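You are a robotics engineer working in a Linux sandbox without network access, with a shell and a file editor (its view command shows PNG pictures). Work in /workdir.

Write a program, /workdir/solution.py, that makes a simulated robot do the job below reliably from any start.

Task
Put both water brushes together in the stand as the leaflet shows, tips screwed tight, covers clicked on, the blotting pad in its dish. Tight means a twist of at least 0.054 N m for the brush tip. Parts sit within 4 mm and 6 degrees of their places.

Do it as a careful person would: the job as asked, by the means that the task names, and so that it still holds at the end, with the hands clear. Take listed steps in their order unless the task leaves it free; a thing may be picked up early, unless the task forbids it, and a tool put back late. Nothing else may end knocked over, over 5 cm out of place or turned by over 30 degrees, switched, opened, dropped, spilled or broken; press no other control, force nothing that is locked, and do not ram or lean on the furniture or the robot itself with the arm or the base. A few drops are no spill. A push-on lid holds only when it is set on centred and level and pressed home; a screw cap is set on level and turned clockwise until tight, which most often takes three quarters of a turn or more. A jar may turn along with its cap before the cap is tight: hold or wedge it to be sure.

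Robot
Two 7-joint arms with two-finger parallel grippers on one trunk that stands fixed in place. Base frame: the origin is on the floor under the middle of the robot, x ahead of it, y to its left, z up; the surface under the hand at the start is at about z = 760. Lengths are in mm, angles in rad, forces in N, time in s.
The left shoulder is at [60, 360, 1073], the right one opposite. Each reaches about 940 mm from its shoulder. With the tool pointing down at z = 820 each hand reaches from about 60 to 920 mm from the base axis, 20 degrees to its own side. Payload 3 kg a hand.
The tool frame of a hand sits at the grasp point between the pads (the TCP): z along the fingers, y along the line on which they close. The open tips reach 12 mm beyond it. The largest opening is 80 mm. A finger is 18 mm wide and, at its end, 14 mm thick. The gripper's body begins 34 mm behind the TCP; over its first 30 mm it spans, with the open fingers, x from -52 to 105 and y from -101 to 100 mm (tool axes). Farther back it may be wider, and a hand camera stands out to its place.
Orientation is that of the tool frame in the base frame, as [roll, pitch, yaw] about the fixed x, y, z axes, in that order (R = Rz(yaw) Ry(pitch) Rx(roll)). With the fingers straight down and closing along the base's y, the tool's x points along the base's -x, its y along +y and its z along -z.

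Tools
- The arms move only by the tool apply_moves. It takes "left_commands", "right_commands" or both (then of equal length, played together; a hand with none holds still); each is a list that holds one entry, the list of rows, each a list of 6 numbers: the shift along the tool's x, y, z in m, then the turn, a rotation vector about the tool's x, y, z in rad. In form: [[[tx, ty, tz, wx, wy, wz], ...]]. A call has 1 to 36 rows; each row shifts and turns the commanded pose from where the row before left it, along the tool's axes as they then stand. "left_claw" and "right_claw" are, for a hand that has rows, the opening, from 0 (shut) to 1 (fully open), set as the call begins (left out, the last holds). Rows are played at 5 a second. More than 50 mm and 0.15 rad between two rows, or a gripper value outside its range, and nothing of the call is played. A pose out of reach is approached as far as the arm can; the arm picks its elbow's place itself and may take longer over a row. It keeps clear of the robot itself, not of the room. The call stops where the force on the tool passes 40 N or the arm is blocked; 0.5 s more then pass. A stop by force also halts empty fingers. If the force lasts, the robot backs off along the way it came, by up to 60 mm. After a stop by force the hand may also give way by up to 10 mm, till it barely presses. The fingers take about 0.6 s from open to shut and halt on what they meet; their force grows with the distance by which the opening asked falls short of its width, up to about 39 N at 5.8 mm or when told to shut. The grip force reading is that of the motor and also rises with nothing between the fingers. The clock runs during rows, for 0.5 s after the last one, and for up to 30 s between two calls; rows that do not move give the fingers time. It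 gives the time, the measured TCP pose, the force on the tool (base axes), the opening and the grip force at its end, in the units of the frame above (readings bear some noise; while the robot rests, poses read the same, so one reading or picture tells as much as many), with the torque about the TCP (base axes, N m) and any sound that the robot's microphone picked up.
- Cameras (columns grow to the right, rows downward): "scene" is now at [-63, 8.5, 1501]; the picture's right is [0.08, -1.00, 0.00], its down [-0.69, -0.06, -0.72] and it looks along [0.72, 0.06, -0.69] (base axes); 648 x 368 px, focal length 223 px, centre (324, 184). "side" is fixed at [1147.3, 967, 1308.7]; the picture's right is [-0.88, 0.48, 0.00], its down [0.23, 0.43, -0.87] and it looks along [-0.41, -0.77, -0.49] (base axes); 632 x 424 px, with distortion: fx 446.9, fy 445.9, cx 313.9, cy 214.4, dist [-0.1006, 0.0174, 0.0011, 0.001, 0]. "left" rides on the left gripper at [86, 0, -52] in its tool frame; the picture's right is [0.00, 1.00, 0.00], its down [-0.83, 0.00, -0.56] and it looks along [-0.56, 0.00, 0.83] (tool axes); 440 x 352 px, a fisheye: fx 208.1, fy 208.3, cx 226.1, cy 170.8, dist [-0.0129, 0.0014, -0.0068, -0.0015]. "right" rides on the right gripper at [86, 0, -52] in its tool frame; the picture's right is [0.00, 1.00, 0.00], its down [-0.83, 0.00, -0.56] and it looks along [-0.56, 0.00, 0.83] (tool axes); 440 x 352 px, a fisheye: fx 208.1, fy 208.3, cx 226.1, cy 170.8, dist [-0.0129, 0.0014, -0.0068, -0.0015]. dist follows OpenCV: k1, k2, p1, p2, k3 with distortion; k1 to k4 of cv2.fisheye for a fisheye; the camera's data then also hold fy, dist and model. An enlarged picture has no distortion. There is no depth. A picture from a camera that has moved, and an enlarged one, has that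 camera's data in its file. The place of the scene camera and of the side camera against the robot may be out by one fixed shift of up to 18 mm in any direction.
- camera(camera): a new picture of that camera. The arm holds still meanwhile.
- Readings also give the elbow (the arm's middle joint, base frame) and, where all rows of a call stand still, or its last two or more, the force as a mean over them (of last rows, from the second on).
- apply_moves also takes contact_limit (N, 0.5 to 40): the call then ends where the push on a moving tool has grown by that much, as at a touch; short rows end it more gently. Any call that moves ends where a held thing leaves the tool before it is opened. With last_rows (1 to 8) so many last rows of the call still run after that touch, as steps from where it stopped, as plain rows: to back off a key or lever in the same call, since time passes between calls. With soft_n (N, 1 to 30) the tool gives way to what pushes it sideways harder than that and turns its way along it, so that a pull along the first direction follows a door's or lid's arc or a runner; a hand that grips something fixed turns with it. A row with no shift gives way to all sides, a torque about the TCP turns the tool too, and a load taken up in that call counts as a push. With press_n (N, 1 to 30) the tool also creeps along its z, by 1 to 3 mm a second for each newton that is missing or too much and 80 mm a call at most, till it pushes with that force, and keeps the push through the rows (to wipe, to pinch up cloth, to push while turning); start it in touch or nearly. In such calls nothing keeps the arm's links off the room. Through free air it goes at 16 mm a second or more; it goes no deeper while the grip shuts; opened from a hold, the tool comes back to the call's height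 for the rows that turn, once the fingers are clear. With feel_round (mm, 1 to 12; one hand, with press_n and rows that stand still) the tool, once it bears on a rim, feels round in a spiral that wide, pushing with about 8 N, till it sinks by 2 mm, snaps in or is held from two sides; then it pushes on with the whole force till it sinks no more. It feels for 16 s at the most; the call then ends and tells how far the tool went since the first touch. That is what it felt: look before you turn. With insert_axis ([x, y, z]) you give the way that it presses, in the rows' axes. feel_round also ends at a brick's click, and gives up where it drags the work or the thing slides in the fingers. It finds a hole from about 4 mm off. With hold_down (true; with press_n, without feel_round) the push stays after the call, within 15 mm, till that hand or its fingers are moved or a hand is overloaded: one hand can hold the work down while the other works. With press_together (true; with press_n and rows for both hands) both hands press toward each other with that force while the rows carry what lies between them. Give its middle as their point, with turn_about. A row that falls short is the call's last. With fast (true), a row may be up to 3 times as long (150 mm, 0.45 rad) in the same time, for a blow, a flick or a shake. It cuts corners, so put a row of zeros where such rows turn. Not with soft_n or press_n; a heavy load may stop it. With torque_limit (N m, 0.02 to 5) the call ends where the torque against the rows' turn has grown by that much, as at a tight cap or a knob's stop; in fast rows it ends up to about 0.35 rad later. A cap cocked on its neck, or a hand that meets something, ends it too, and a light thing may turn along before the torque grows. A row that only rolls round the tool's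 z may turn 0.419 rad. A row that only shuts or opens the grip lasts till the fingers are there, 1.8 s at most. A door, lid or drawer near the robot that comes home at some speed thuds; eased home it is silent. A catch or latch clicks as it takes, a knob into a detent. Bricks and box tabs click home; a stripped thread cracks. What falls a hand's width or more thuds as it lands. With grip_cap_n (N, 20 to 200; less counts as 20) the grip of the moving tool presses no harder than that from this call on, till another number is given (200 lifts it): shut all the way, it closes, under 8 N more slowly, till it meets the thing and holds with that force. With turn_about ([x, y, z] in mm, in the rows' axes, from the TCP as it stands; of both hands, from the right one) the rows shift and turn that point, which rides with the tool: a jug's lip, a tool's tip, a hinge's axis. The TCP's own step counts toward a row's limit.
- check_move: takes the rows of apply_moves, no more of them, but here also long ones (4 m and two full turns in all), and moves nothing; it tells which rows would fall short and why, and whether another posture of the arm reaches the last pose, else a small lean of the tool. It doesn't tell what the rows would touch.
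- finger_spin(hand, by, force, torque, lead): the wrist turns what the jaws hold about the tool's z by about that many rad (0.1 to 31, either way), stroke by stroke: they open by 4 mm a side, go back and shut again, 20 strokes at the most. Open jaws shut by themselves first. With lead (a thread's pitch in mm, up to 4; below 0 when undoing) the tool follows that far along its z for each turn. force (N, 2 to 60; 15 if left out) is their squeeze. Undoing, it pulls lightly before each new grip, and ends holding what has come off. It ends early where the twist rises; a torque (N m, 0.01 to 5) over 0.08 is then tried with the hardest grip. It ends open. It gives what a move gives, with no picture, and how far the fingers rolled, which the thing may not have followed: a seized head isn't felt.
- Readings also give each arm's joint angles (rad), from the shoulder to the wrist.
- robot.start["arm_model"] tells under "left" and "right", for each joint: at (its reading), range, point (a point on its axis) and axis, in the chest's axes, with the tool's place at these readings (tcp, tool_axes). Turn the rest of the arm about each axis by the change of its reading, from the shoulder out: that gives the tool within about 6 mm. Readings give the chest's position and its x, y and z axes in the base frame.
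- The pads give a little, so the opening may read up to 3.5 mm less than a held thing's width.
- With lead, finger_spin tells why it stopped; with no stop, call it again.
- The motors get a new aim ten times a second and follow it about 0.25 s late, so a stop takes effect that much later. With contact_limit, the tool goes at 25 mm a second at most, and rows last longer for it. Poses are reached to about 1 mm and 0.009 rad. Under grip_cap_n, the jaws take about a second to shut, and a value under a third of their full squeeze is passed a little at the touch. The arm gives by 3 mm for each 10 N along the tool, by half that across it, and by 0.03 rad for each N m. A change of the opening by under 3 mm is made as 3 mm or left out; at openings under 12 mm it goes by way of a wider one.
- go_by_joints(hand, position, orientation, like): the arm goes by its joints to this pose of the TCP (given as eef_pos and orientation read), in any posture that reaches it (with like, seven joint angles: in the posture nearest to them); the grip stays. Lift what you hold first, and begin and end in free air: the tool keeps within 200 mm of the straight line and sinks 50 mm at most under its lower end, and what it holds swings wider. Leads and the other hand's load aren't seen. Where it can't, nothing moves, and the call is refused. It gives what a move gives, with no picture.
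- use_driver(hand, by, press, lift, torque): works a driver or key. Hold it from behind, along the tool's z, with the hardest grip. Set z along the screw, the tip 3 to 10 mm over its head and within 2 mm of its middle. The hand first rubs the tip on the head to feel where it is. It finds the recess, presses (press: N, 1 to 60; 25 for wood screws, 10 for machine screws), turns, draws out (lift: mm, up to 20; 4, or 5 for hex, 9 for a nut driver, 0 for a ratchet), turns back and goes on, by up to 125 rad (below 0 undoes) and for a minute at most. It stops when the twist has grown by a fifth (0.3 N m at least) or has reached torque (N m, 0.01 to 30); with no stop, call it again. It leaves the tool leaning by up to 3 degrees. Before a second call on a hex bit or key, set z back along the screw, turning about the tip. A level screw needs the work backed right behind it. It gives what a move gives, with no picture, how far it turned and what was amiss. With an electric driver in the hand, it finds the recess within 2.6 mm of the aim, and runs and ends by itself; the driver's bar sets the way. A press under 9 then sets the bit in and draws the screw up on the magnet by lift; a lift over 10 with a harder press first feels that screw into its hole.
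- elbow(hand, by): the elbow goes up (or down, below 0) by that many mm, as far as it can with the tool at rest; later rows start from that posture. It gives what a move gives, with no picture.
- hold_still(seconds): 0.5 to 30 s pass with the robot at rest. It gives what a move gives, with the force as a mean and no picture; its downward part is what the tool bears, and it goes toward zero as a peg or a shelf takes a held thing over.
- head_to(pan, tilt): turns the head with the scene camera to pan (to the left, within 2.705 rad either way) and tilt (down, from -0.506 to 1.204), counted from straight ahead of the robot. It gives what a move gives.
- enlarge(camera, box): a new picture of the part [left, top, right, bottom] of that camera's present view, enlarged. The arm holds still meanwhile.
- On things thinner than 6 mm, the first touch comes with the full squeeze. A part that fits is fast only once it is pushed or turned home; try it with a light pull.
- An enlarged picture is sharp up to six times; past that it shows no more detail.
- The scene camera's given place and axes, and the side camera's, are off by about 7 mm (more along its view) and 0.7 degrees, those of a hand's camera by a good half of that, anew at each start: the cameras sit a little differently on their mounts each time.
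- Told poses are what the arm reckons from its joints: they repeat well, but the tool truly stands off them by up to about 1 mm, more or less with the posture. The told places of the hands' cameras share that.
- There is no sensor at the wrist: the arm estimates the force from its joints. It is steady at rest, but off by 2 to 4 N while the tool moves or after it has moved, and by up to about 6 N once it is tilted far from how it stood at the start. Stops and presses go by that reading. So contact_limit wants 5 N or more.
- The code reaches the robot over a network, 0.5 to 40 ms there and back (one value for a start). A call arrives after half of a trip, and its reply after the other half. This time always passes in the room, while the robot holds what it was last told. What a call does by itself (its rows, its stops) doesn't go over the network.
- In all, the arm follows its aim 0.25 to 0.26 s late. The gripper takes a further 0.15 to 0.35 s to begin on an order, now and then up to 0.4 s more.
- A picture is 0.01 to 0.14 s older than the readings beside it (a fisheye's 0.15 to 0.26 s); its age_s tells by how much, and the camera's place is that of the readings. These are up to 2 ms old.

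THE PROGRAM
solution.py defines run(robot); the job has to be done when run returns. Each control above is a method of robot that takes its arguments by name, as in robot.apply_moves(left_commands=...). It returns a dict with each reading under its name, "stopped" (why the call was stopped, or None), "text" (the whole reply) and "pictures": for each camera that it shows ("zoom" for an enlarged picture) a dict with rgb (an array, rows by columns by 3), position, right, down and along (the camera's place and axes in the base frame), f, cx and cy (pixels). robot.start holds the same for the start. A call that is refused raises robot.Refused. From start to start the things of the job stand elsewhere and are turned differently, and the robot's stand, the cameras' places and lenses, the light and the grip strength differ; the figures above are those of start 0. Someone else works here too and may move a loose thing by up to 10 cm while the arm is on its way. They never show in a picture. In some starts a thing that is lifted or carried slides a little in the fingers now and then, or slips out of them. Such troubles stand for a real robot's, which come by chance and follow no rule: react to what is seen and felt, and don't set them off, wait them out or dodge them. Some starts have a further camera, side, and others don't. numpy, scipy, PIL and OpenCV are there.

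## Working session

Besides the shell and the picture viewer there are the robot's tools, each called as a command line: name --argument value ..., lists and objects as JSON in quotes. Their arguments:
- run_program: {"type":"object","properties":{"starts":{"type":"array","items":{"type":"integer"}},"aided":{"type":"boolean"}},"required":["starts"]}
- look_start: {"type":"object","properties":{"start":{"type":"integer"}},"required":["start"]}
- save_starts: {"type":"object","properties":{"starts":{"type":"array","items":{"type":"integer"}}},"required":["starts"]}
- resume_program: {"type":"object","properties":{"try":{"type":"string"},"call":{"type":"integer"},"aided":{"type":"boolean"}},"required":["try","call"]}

Start 0 reads:
time: 0.0
left_eef_pos: [472.1, 244.3, 1083.0]
left_orientation: [3.142, 0.0, -3.14]
left_wrist_force: [0.0, 0.0, 0.0]
left_torque: [0.0, 0.0, 0.0]
left_gripper_width: 80.1
left_gripper_force: 0.0
left_joint angles: [0.117, -0.375, 0.147, 2.431, 0.061, 1.084, 0.225]
left_elbow: [18.9, 352.9, 1397.1]
right_eef_pos: [657.8, -154.6, 1023.6]
right_orientation: [3.141, 0.0, 3.141]
right_wrist_force: [0.0, 0.0, 0.0]
right_torque: [0.0, 0.0, 0.0]
right_gripper_width: 80.1
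right_gripper_force: 0.1
right_joint angles: [0.248, 0.295, 0.093, 1.803, -0.031, 1.045, 0.351]
right_elbow: [223.0, -311.0, 1351.9]
chest position: [-0.1, 0.1, 1072.9]
chest axes: [[1.0, 0.0, 0.0], [0.0, 1.0, 0.0], [0.0, 0.0, 1.0]]
head pan, tilt: [0.086, 0.761]
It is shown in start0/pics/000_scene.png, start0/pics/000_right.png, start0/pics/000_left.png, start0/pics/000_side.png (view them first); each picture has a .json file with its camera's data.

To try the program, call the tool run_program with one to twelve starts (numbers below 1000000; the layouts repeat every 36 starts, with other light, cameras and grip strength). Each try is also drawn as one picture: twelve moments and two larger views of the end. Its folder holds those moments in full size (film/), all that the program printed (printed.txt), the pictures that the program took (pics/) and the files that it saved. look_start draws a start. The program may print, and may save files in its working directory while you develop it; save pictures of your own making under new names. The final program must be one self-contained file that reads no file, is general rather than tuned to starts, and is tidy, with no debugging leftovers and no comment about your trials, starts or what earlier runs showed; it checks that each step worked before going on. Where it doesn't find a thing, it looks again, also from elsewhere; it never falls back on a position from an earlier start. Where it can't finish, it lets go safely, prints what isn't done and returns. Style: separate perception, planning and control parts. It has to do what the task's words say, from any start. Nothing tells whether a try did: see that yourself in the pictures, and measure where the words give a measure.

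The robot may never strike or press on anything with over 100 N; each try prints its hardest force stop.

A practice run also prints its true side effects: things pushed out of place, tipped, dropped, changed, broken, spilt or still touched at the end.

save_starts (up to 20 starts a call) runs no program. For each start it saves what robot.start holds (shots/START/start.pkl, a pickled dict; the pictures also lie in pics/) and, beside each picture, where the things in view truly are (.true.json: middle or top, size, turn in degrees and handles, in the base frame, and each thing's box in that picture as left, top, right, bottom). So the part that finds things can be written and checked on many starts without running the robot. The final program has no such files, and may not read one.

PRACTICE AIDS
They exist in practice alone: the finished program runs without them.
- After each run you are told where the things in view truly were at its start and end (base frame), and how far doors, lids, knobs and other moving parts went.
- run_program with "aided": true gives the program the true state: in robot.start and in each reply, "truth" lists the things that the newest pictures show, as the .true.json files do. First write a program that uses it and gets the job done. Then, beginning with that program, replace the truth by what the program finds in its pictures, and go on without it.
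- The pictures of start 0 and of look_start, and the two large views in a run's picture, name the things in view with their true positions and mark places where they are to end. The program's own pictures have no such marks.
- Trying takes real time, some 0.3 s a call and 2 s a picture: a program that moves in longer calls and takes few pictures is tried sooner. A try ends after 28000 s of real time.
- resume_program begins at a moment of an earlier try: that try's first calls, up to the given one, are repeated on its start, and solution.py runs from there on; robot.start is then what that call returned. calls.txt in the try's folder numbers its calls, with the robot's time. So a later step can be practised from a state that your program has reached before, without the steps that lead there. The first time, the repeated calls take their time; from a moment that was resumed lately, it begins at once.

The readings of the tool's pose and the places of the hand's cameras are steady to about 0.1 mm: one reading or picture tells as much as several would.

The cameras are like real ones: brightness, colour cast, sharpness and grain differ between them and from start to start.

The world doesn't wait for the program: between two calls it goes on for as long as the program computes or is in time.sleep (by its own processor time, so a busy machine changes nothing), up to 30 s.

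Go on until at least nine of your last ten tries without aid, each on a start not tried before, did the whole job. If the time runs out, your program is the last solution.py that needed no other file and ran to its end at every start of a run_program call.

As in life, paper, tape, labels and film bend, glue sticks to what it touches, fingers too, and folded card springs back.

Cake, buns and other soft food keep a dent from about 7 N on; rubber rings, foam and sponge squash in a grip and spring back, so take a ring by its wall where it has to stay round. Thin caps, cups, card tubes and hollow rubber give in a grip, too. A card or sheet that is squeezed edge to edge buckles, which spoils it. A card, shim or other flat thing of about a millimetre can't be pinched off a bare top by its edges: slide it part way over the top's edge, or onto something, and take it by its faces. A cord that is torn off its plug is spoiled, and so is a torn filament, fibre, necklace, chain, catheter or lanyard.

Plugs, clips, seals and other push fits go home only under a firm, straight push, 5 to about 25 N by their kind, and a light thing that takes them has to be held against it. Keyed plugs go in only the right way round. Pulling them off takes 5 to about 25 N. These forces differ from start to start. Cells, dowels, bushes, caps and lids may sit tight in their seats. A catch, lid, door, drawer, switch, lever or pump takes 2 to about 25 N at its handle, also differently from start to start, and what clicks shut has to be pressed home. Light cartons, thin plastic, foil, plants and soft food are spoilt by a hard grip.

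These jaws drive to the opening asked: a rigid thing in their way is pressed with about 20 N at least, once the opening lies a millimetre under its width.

```bash
cd /workdir; ls -laR . | head -50; cat start0/pics/*.json; nproc; free -g; python3 -c "import cv2, scipy, numpy; print(cv2.__version__, scipy.__version__, numpy.__version__)"
```

```text
.:
total 16
drwxr-xr-x  4 agent agent 4096 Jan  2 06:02 .
drwxr-xr-x 22 root  root  4096 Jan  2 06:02 ..
drwxr-xr-x  2 agent agent 4096 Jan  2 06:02 pics
drwxr-xr-x  3 agent agent 4096 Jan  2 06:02 start0

./pics:
total 8
drwxr-xr-x 2 agent agent 4096 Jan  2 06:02 .
drwxr-xr-x 4 agent agent 4096 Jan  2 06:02 ..

./start0:
total 12
drwxr-xr-x 3 agent agent 4096 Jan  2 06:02 .
drwxr-xr-x 4 agent agent 4096 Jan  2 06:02 ..
drwxr-xr-x 2 agent agent 4096 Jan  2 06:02 pics

./start0/pics:
total 1296
drwxr-xr-x 2 agent agent   4096 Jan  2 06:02 .
drwxr-xr-x 3 agent agent   4096 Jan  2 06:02 ..
-rw-r--r-- 1 agent agent    272 Jan  1  1970 000_left.json
-rw-r--r-- 1 agent agent 216692 Jan  1  1970 000_left.png
-rw-r--r-- 1 agent agent    259 Jan  1  1970 000_right.json
-rw-r--r-- 1 agent agent 254815 Jan  1  1970 000_right.png
-rw-r--r-- 1 agent agent    194 Jan  1  1970 000_scene.json
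-rw-r--r-- 1 agent agent 353443 Jan  1  1970 000_scene.png
-rw-r--r-- 1 agent agent    271 Jan  1  1970 000_side.json
-rw-r--r-- 1 agent agent 467388 Jan  1  1970 000_side.png
{"position": [387.4, 244.9, 1135.5], "right": [-0.0012, 1.0, -0.0002], "down": [0.8264, 0.0011, 0.5631], "along": [0.5631, 0.0005, -0.8264], "f": 208.1, "cx": 226.1, "cy": 170.8, "fy": 208.3, "dist": [-0.0129, 0.0014, -0.0068, -0.0015], "model": "fisheye", "age_s": 0.215}{"position": [571.2, -155.3, 1075.1], "right": [-0.0, 1.0, -0.0], "down": [0.826, 0.0, 0.5637], "along": [0.5637, -0.0, -0.826], "f": 208.1, "cx": 226.1, "cy": 170.8, "fy": 208.3, "dist": [-0.0129, 0.0014, -0.0068, -0.0015], "model": "fisheye", "age_s": 0.22}{"position": [-63.0, 8.5, 1501.0], "right": [0.0846, -0.9964, 0.0], "down": [-0.6872, -0.0583, -0.7241], "along": [0.7215, 0.0612, -0.6897], "f": 222.8, "cx": 324.0, "cy": 184.0, "age_s": 0.044}{"position": [1147.3, 967.0, 1308.7], "right": [-0.8797, 0.4755, 0.0], "down": [0.2344, 0.4337, -0.87], "along": [-0.4137, -0.7654, -0.493], "f": 446.9, "cx": 313.9, "cy": 214.4, "fy": 445.9, "dist": [-0.1006, 0.0174, 0.0011, 0.001, 0], "model": "radial", "age_s": 0.051}2
               total        used        free      shared  buff/cache   available
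Mem:               3           0           3           0           0           3
Swap:              0           0           0
4.12.0 1.16.1 2.3.5
```

View /workdir/start0/pics/000_scene.png

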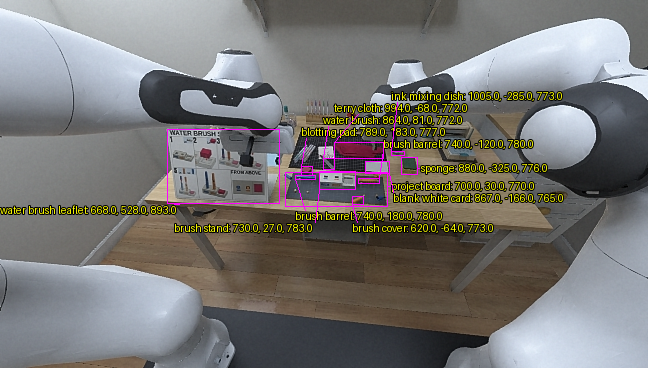

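View /workdir/start0/pics/000_right.png

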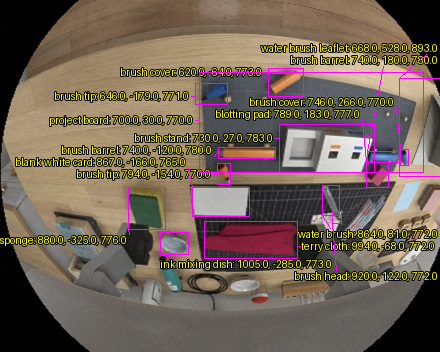

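View /workdir/start0/pics/000_left.png

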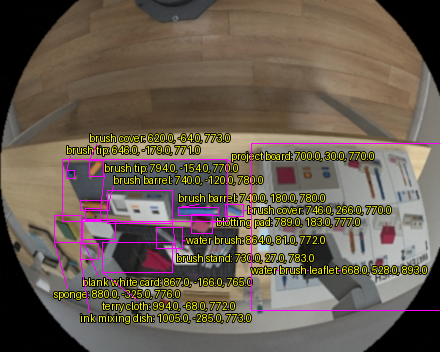

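View /workdir/start0/pics/000_side.png

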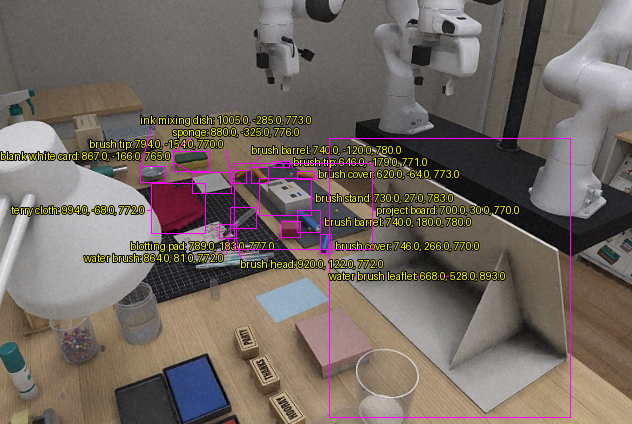

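save_starts --starts '[0,1,2,3,4,5,6,7,8,9,10,11,12,13,14,15,16,17,18,19]'

```text
shots/0: start.pkl, pics/000_scene.true.json, pics/000_right.true.json, pics/000_left.true.json, pics/000_side.true.json
shots/1: start.pkl, pics/000_scene.true.json, pics/000_right.true.json, pics/000_left.true.json, pics/000_side.true.json
shots/2: start.pkl, pics/000_scene.true.json, pics/000_right.true.json, pics/000_left.true.json, pics/000_side.true.json
shots/3: start.pkl, pics/000_scene.true.json, pics/000_right.true.json, pics/000_left.true.json, pics/000_side.true.json
shots/4: start.pkl, pics/000_scene.true.json, pics/000_right.true.json, pics/000_left.true.json, pics/000_side.true.json
shots/5: start.pkl, pics/000_scene.true.json, pics/000_right.true.json, pics/000_left.true.json, pics/000_side.true.json
shots/6: start.pkl, pics/000_scene.true.json, pics/000_right.true.json, pics/000_left.true.json, pics/000_side.true.json
shots/7: start.pkl, pics/000_scene.true.json, pics/000_right.true.json, pics/000_left.true.json, pics/000_side.true.json
shots/8: start.pkl, pics/000_scene.true.json, pics/000_right.true.json, pics/000_left.true.json, pics/000_side.true.json
shots/9: start.pkl, pics/000_scene.true.json, pics/000_right.true.json, pics/000_left.true.json, pics/000_side.true.json
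shots/10: start.pkl, pics/000_scene.true.json, pics/000_right.true.json, pics/000_left.true.json, pics/000_side.true.json
shots/11: start.pkl, pics/000_scene.true.json, pics/000_right.true.json, pics/000_left.true.json, pics/000_side.true.json
shots/12: start.pkl, pics/000_scene.true.json, pics/000_right.true.json, pics/000_left.true.json, pics/000_side.true.json
shots/13: start.pkl, pics/000_scene.true.json, pics/000_right.true.json, pics/000_left.true.json, pics/000_side.true.json
shots/14: start.pkl, pics/000_scene.true.json, pics/000_right.true.json, pics/000_left.true.json, pics/000_side.true.json
shots/15: start.pkl, pics/000_scene.true.json, pics/000_right.true.json, pics/000_left.true.json, pics/000_side.true.json
shots/16: start.pkl, pics/000_scene.true.json, pics/000_right.true.json, pics/000_left.true.json, pics/000_side.true.json
shots/17: start.pkl, pics/000_scene.true.json, pics/000_right.true.json, pics/000_left.true.json, pics/000_side.true.json
shots/18: start.pkl, pics/000_scene.true.json, pics/000_right.true.json, pics/000_left.true.json, pics/000_side.true.json
shots/19: start.pkl, pics/000_scene.true.json, pics/000_right.true.json, pics/000_left.true.json, pics/000_side.true.json
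```

save_starts --starts '[20,21,22,23,24,25,26,27,28,29,30,31,32,33,34,35]'

```text
shots/20: start.pkl, pics/000_scene.true.json, pics/000_right.true.json, pics/000_left.true.json, pics/000_side.true.json
shots/21: start.pkl, pics/000_scene.true.json, pics/000_right.true.json, pics/000_left.true.json, pics/000_side.true.json
shots/22: start.pkl, pics/000_scene.true.json, pics/000_right.true.json, pics/000_left.true.json, pics/000_side.true.json
shots/23: start.pkl, pics/000_scene.true.json, pics/000_right.true.json, pics/000_left.true.json, pics/000_side.true.json
shots/24: start.pkl, pics/000_scene.true.json, pics/000_right.true.json, pics/000_left.true.json, pics/000_side.true.json
shots/25: start.pkl, pics/000_scene.true.json, pics/000_right.true.json, pics/000_left.true.json, pics/000_side.true.json
shots/26: start.pkl, pics/000_scene.true.json, pics/000_right.true.json, pics/000_left.true.json, pics/000_side.true.json
shots/27: start.pkl, pics/000_scene.true.json, pics/000_right.true.json, pics/000_left.true.json, pics/000_side.true.json
shots/28: start.pkl, pics/000_scene.true.json, pics/000_right.true.json, pics/000_left.true.json, pics/000_side.true.json
shots/29: start.pkl, pics/000_scene.true.json, pics/000_right.true.json, pics/000_left.true.json, pics/000_side.true.json
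shots/30: start.pkl, pics/000_scene.true.json, pics/000_right.true.json, pics/000_left.true.json, pics/000_side.true.json
shots/31: start.pkl, pics/000_scene.true.json, pics/000_right.true.json, pics/000_left.true.json, pics/000_side.true.json
shots/32: start.pkl, pics/000_scene.true.json, pics/000_right.true.json, pics/000_left.true.json, pics/000_side.true.json
shots/33: start.pkl, pics/000_scene.true.json, pics/000_right.true.json, pics/000_left.true.json, pics/000_side.true.json
shots/34: start.pkl, pics/000_scene.true.json, pics/000_right.true.json, pics/000_left.true.json, pics/000_side.true.json
shots/35: start.pkl, pics/000_scene.true.json, pics/000_right.true.json, pics/000_left.true.json, pics/000_side.true.json
```

```bash
cd /workdir; ls -R shots/0; cat shots/0/pics/000_right.true.json; python3 -c "
import pickle
s=pickle.load(open('shots/0/start.pkl','rb'))
for k,v in s.items():
    if k=='pictures':
        for c,p in v.items(): print(c,{a:(b if a!='rgb' else b.shape) for a,b in p.items()})
    else: print(k,':',v)
"
```

```text
shots/0:
pics
start.pkl

shots/0/pics:
000_left.json
000_left.png
000_left.true.json
000_right.json
000_right.png
000_right.true.json
000_scene.json
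000_scene.png
000_scene.true.json
000_side.json
000_side.png
000_side.true.json
{"time_s": 0.0, "things": [{"name": "blotting pad", "centre": [789.0, 183.0, 777.0], "size": [40.0, 40.0, 22.0], "yaw": 61.0, "tilt": 0, "foot_top_z": [766.0, 788.0], "box": [366, 162, 388, 187]}, {"name": "brush barrel", "centre": [740.0, 180.0, 780.0], "size": [17.0, 13.0, 95.0], "yaw": -180.0, "tilt": 90, "foot_top_z": [774.0, 787.0], "box": [367, 151, 400, 162]}, {"name": "brush barrel", "centre": [740.0, -120.0, 780.0], "size": [17.0, 13.0, 95.0], "yaw": 0.0, "tilt": 90, "foot_top_z": [774.0, 787.0], "box": [218, 147, 275, 158]}, {"name": "brush tip", "centre": [646.0, -179.0, 771.0], "size": [16.0, 16.0, 57.0], "yaw": -100.0, "tilt": 103, "foot_top_z": [756.0, 787.0], "box": [195, 83, 227, 104]}, {"name": "brush cover", "centre": [746.0, 266.0, 770.0], "size": [15.0, 15.0, 48.0], "yaw": 135.0, "tilt": 99, "foot_top_z": [757.0, 784.0], "box": [400, 149, 408, 165]}, {"name": "brush tip", "centre": [794.0, -154.0, 770.0], "size": [16.0, 16.0, 57.0], "yaw": 19.0, "tilt": 107, "foot_top_z": [754.0, 786.0], "box": [217, 163, 230, 184]}, {"name": "brush cover", "centre": [620.0, -64.0, 773.0], "size": [15.0, 15.0, 48.0], "yaw": 37.0, "tilt": 90, "foot_top_z": [764.0, 783.0], "box": [268, 68, 303, 96]}, {"name": "brush stand", "centre": [730.0, 27.0, 783.0], "size": [163.0, 72.0, 34.0], "yaw": -90.0, "tilt": 0, "foot_top_z": [766.0, 800.0], "box": [279, 124, 374, 172]}, {"name": "project board", "centre": [700.0, 30.0, 770.0], "size": [440.0, 180.0, 20.0], "yaw": -90.0, "tilt": 0, "foot_top_z": [760.0, 780.0], "box": [199, 72, 423, 172]}, {"name": "blank white card", "centre": [867.0, -166.0, 765.0], "corners": [[907.0, -223.0, 765.0], [909.0, -110.0, 765.0], [827.0, -109.0, 765.0], [825.0, -222.0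, 765.0]], "top_z": 765.0, "own_corners": [[825.0, -222.0, 765.0], [907.0, -223.0, 765.0], [909.0, -110.0, 765.0], [827.0, -109.0, 765.0]], "lies_open": 1.0, "box": [192, 187, 249, 216]}, {"name": "sponge", "centre": [880.0, -325.0, 776.0], "corners": [[927.0, -299.0, 763.0], [838.0, -291.0, 763.0], [833.0, -351.0, 763.0], [922.0, -359.0, 777.0]], "top_z": 792.0, "box": [128, 187, 165, 229]}, {"name": "water brush", "centre": [864.0, 81.0, 772.0], "size": [14.0, 14.0, 96.0], "yaw": 146.0, "tilt": 90, "foot_top_z": [765.0, 779.0], "box": [322, 185, 339, 215]}, {"name": "water brush leaflet", "centre": [668.0, 528.0, 893.0], "size": [420.0, 193.0, 265.0], "yaw": -89.0, "tilt": 0, "foot_top_z": [760.0, 1025.0], "box": [399, 78, 454, 176]}, {"name": "terry cloth", "centre": [994.0, -68.0, 772.0], "corners": [[1066.0, 34.0, 770.0], [948.0, 21.0, 772.0], [932.0, -153.0, 772.0], [1024.0, -203.0, 771.0]], "top_z": 782.0, "own_corners": [[1006.0, 27.0, 768.0], [979.0, -119.0, 768.0], [981.0, -202.0, 772.0], [955.0, 9.0, 781.0]], "lies_open": 0.52, "box": [204, 221, 297, 258]}, {"name": "ink mixing dish", "centre": [1005.0, -285.0, 773.0], "size": [72.0, 70.0, 26.0], "yaw": -90.0, "tilt": 0, "foot_top_z": [760.0, 786.0], "box": [160, 232, 188, 254]}, {"name": "brush head", "centre": [920.0, 122.0, 772.0], "size": [15.0, 14.0, 57.0], "yaw": 150.0, "tilt": 90, "foot_top_z": [765.0, 780.0], "box": [332, 211, 341, 223]}]}stopped : None
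text : time: 0.0
left_eef_pos: [472.1, 244.3, 1083.0]
left_orientation: [3.142, 0.0, -3.14]
left_wrist_force: [0.0, 0.0, 0.0]
left_torque: [0.0, 0.0, 0.0]
left_gripper_width: 80.1
left_gripper_force: 0.0
left_joint angles: [0.117, -0.375, 0.147, 2.431, 0.061, 1.084, 0.225]
left_elbow: [18.9, 352.9, 1397.1]
right_eef_pos: [657.8, -154.6, 1023.6]
right_orientation: [3.141, 0.0, 3.141]
right_wrist_force: [0.0, 0.0, 0.0]
right_torque: [0.0, 0.0, 0.0]
right_gripper_width: 80.1
right_gripper_force: 0.1
right_joint angles: [0.248, 0.295, 0.093, 1.803, -0.031, 1.045, 0.351]
right_elbow: [223.0, -311.0, 1351.9]
chest position: [-0.1, 0.1, 1072.9]
chest axes: [[1.0, 0.0, 0.0], [0.0, 1.0, 0.0], [0.0, 0.0, 1.0]]
head pan, tilt: [0.086, 0.761]
time : 0.0
left_eef_pos : [472.1, 244.3, 1083.0]
left_orientation : [3.142, 0.0, -3.14]
left_wrist_force : [0.0, 0.0, 0.0]
left_torque : [0.0, 0.0, 0.0]
left_gripper_width : 80.1
left_gripper_force : 0.0
left_joint angles : [0.117, -0.375, 0.147, 2.431, 0.061, 1.084, 0.225]
left_elbow : [18.9, 352.9, 1397.1]
right_eef_pos : [657.8, -154.6, 1023.6]
right_orientation : [3.141, 0.0, 3.141]
right_wrist_force : [0.0, 0.0, 0.0]
right_torque : [0.0, 0.0, 0.0]
right_gripper_width : 80.1
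right_gripper_force : 0.1
right_joint angles : [0.248, 0.295, 0.093, 1.803, -0.031, 1.045, 0.351]
right_elbow : [223.0, -311.0, 1351.9]
chest position : [-0.1, 0.1, 1072.9]
chest axes : [[1.0, 0.0, 0.0], [0.0, 1.0, 0.0], [0.0, 0.0, 1.0]]
head pan, tilt : [0.086, 0.761]
scene {'position': array([ -63. ,    8.5, 1501. ]), 'right': array([ 0.0846, -0.9964,  0.    ]), 'down': array([-0.6872, -0.0583, -0.7241]), 'along': array([ 0.7215,  0.0612, -0.6897]), 'f': 222.8, 'cx': 324.0, 'cy': 184.0, 'age_s': 0.044, 'rgb': (368, 648, 3)}
right {'position': array([ 571.2, -155.3, 1075.1]), 'right': array([-0.,  1., -0.]), 'down': array([0.826 , 0.    , 0.5637]), 'along': array([ 0.5637, -0.    , -0.826 ]), 'f': 208.1, 'cx': 226.1, 'cy': 170.8, 'fy': 208.3, 'dist': array([-0.0129,  0.0014, -0.0068, -0.0015]), 'model': 'fisheye', 'age_s': 0.22, 'rgb': (352, 440, 3)}
left {'position': array([ 387.4,  244.9, 1135.5]), 'right': array([-1.2e-03,  1.0e+00, -2.0e-04]), 'down': array([0.8264, 0.0011, 0.5631]), 'along': array([ 5.631e-01,  5.000e-04, -8.264e-01]), 'f': 208.1, 'cx': 226.1, 'cy': 170.8, 'fy': 208.3, 'dist': array([-0.0129,  0.0014, -0.0068, -0.0015]), 'model': 'fisheye', 'age_s': 0.215, 'rgb': (352, 440, 3)}
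side {'position': array([1147.3,  967. , 1308.7]), 'right': array([-0.8797,  0.4755,  0.    ]), 'down': array([ 0.2344,  0.4337, -0.87  ]), 'along': array([-0.4137, -0.7654, -0.493 ]), 'f': 446.9, 'cx': 313.9, 'cy': 214.4, 'fy': 445.9, 'dist': array([-0.1006,  0.0174,  0.0011,  0.001 ,  0.    ]), 'model': 'radial', 'age_s': 0.051, 'rgb': (424, 632, 3)}
arm_model : {'left': {'at': [0.11606, -0.37559, 0.14626, 2.43055, 0.06056, 1.08402, 0.22515], 'range': [[-2.86234, 2.86234], [-1.72788, 1.72788], [-2.86234, 2.86234], [0.10472, 3.03687], [-2.86234, 2.86234], [-0.57596, 3.12414], [-3.64774, 2.07694]], 'point': [[60.0, 360.0, 0.0], [60.0, 360.0, 0.0], [-55.1, 373.4, 294.0], [18.9, 352.7, 323.9], [386.2, 263.9, 217.0], [386.2, 263.9, 217.0], [472.0, 244.4, 110.0]], 'axis': [[0.0, 0.0, -1.0], [0.1159, 0.9933, 0.0], [0.3644, -0.0425, -0.9303], [0.2493, 0.967, 0.0534], [-0.8617, 0.1962, 0.468], [0.222, 0.975, 0.0], [0.0002, 0.0, 1.0]], 'slides': [False, False, False, False, False, False, False], 'tcp': [472.0, 244.4, 10.0], 'tool_axes': [[-1.0, -0.0013, 0.0002], [-0.0013, 1.0, 0.0], [-0.0002, 0.0, -1.0]]}, 'right': {'at': [0.24749, 0.29444, 0.09198, 1.80275, -0.03107, 1.04563, 0.35081], 'range': [[-2.86234, 2.86234], [-1.72788, 1.72788], [-2.86234, 2.86234], [0.10472, 3.03687], [-2.86234, 2.86234], [-0.57596, 3.12414], [-3.64774, 2.07694]], 'point': [[60.0, -360.0, 0.0], [60.0, -360.0, 0.0], [148.9, -337.5, 302.4], [223.3, -310.9, 278.6], [575.0, -184.9, 157.5], [575.0, -184.9, 157.5], [657.7, -154.6, 50.5]], 'axis': [[0.0, 0.0, 1.0], [-0.2449, 0.9695, 0.0], [0.2813, 0.0711, 0.957], [-0.3291, 0.9439, 0.0267], [0.8126, 0.2975, -0.5012], [-0.3439, 0.939, -0.0002], [0.0003, -0.0001, -1.0]], 'slides': [False, False, False, False, False, False, False], 'tcp': [657.7, -154.6, -49.5],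 'tool_axes': [[-1.0, -0.0002, -0.0003], [-0.0002, 1.0, -0.0001], [0.0003, -0.0001, -1.0]]}}
```

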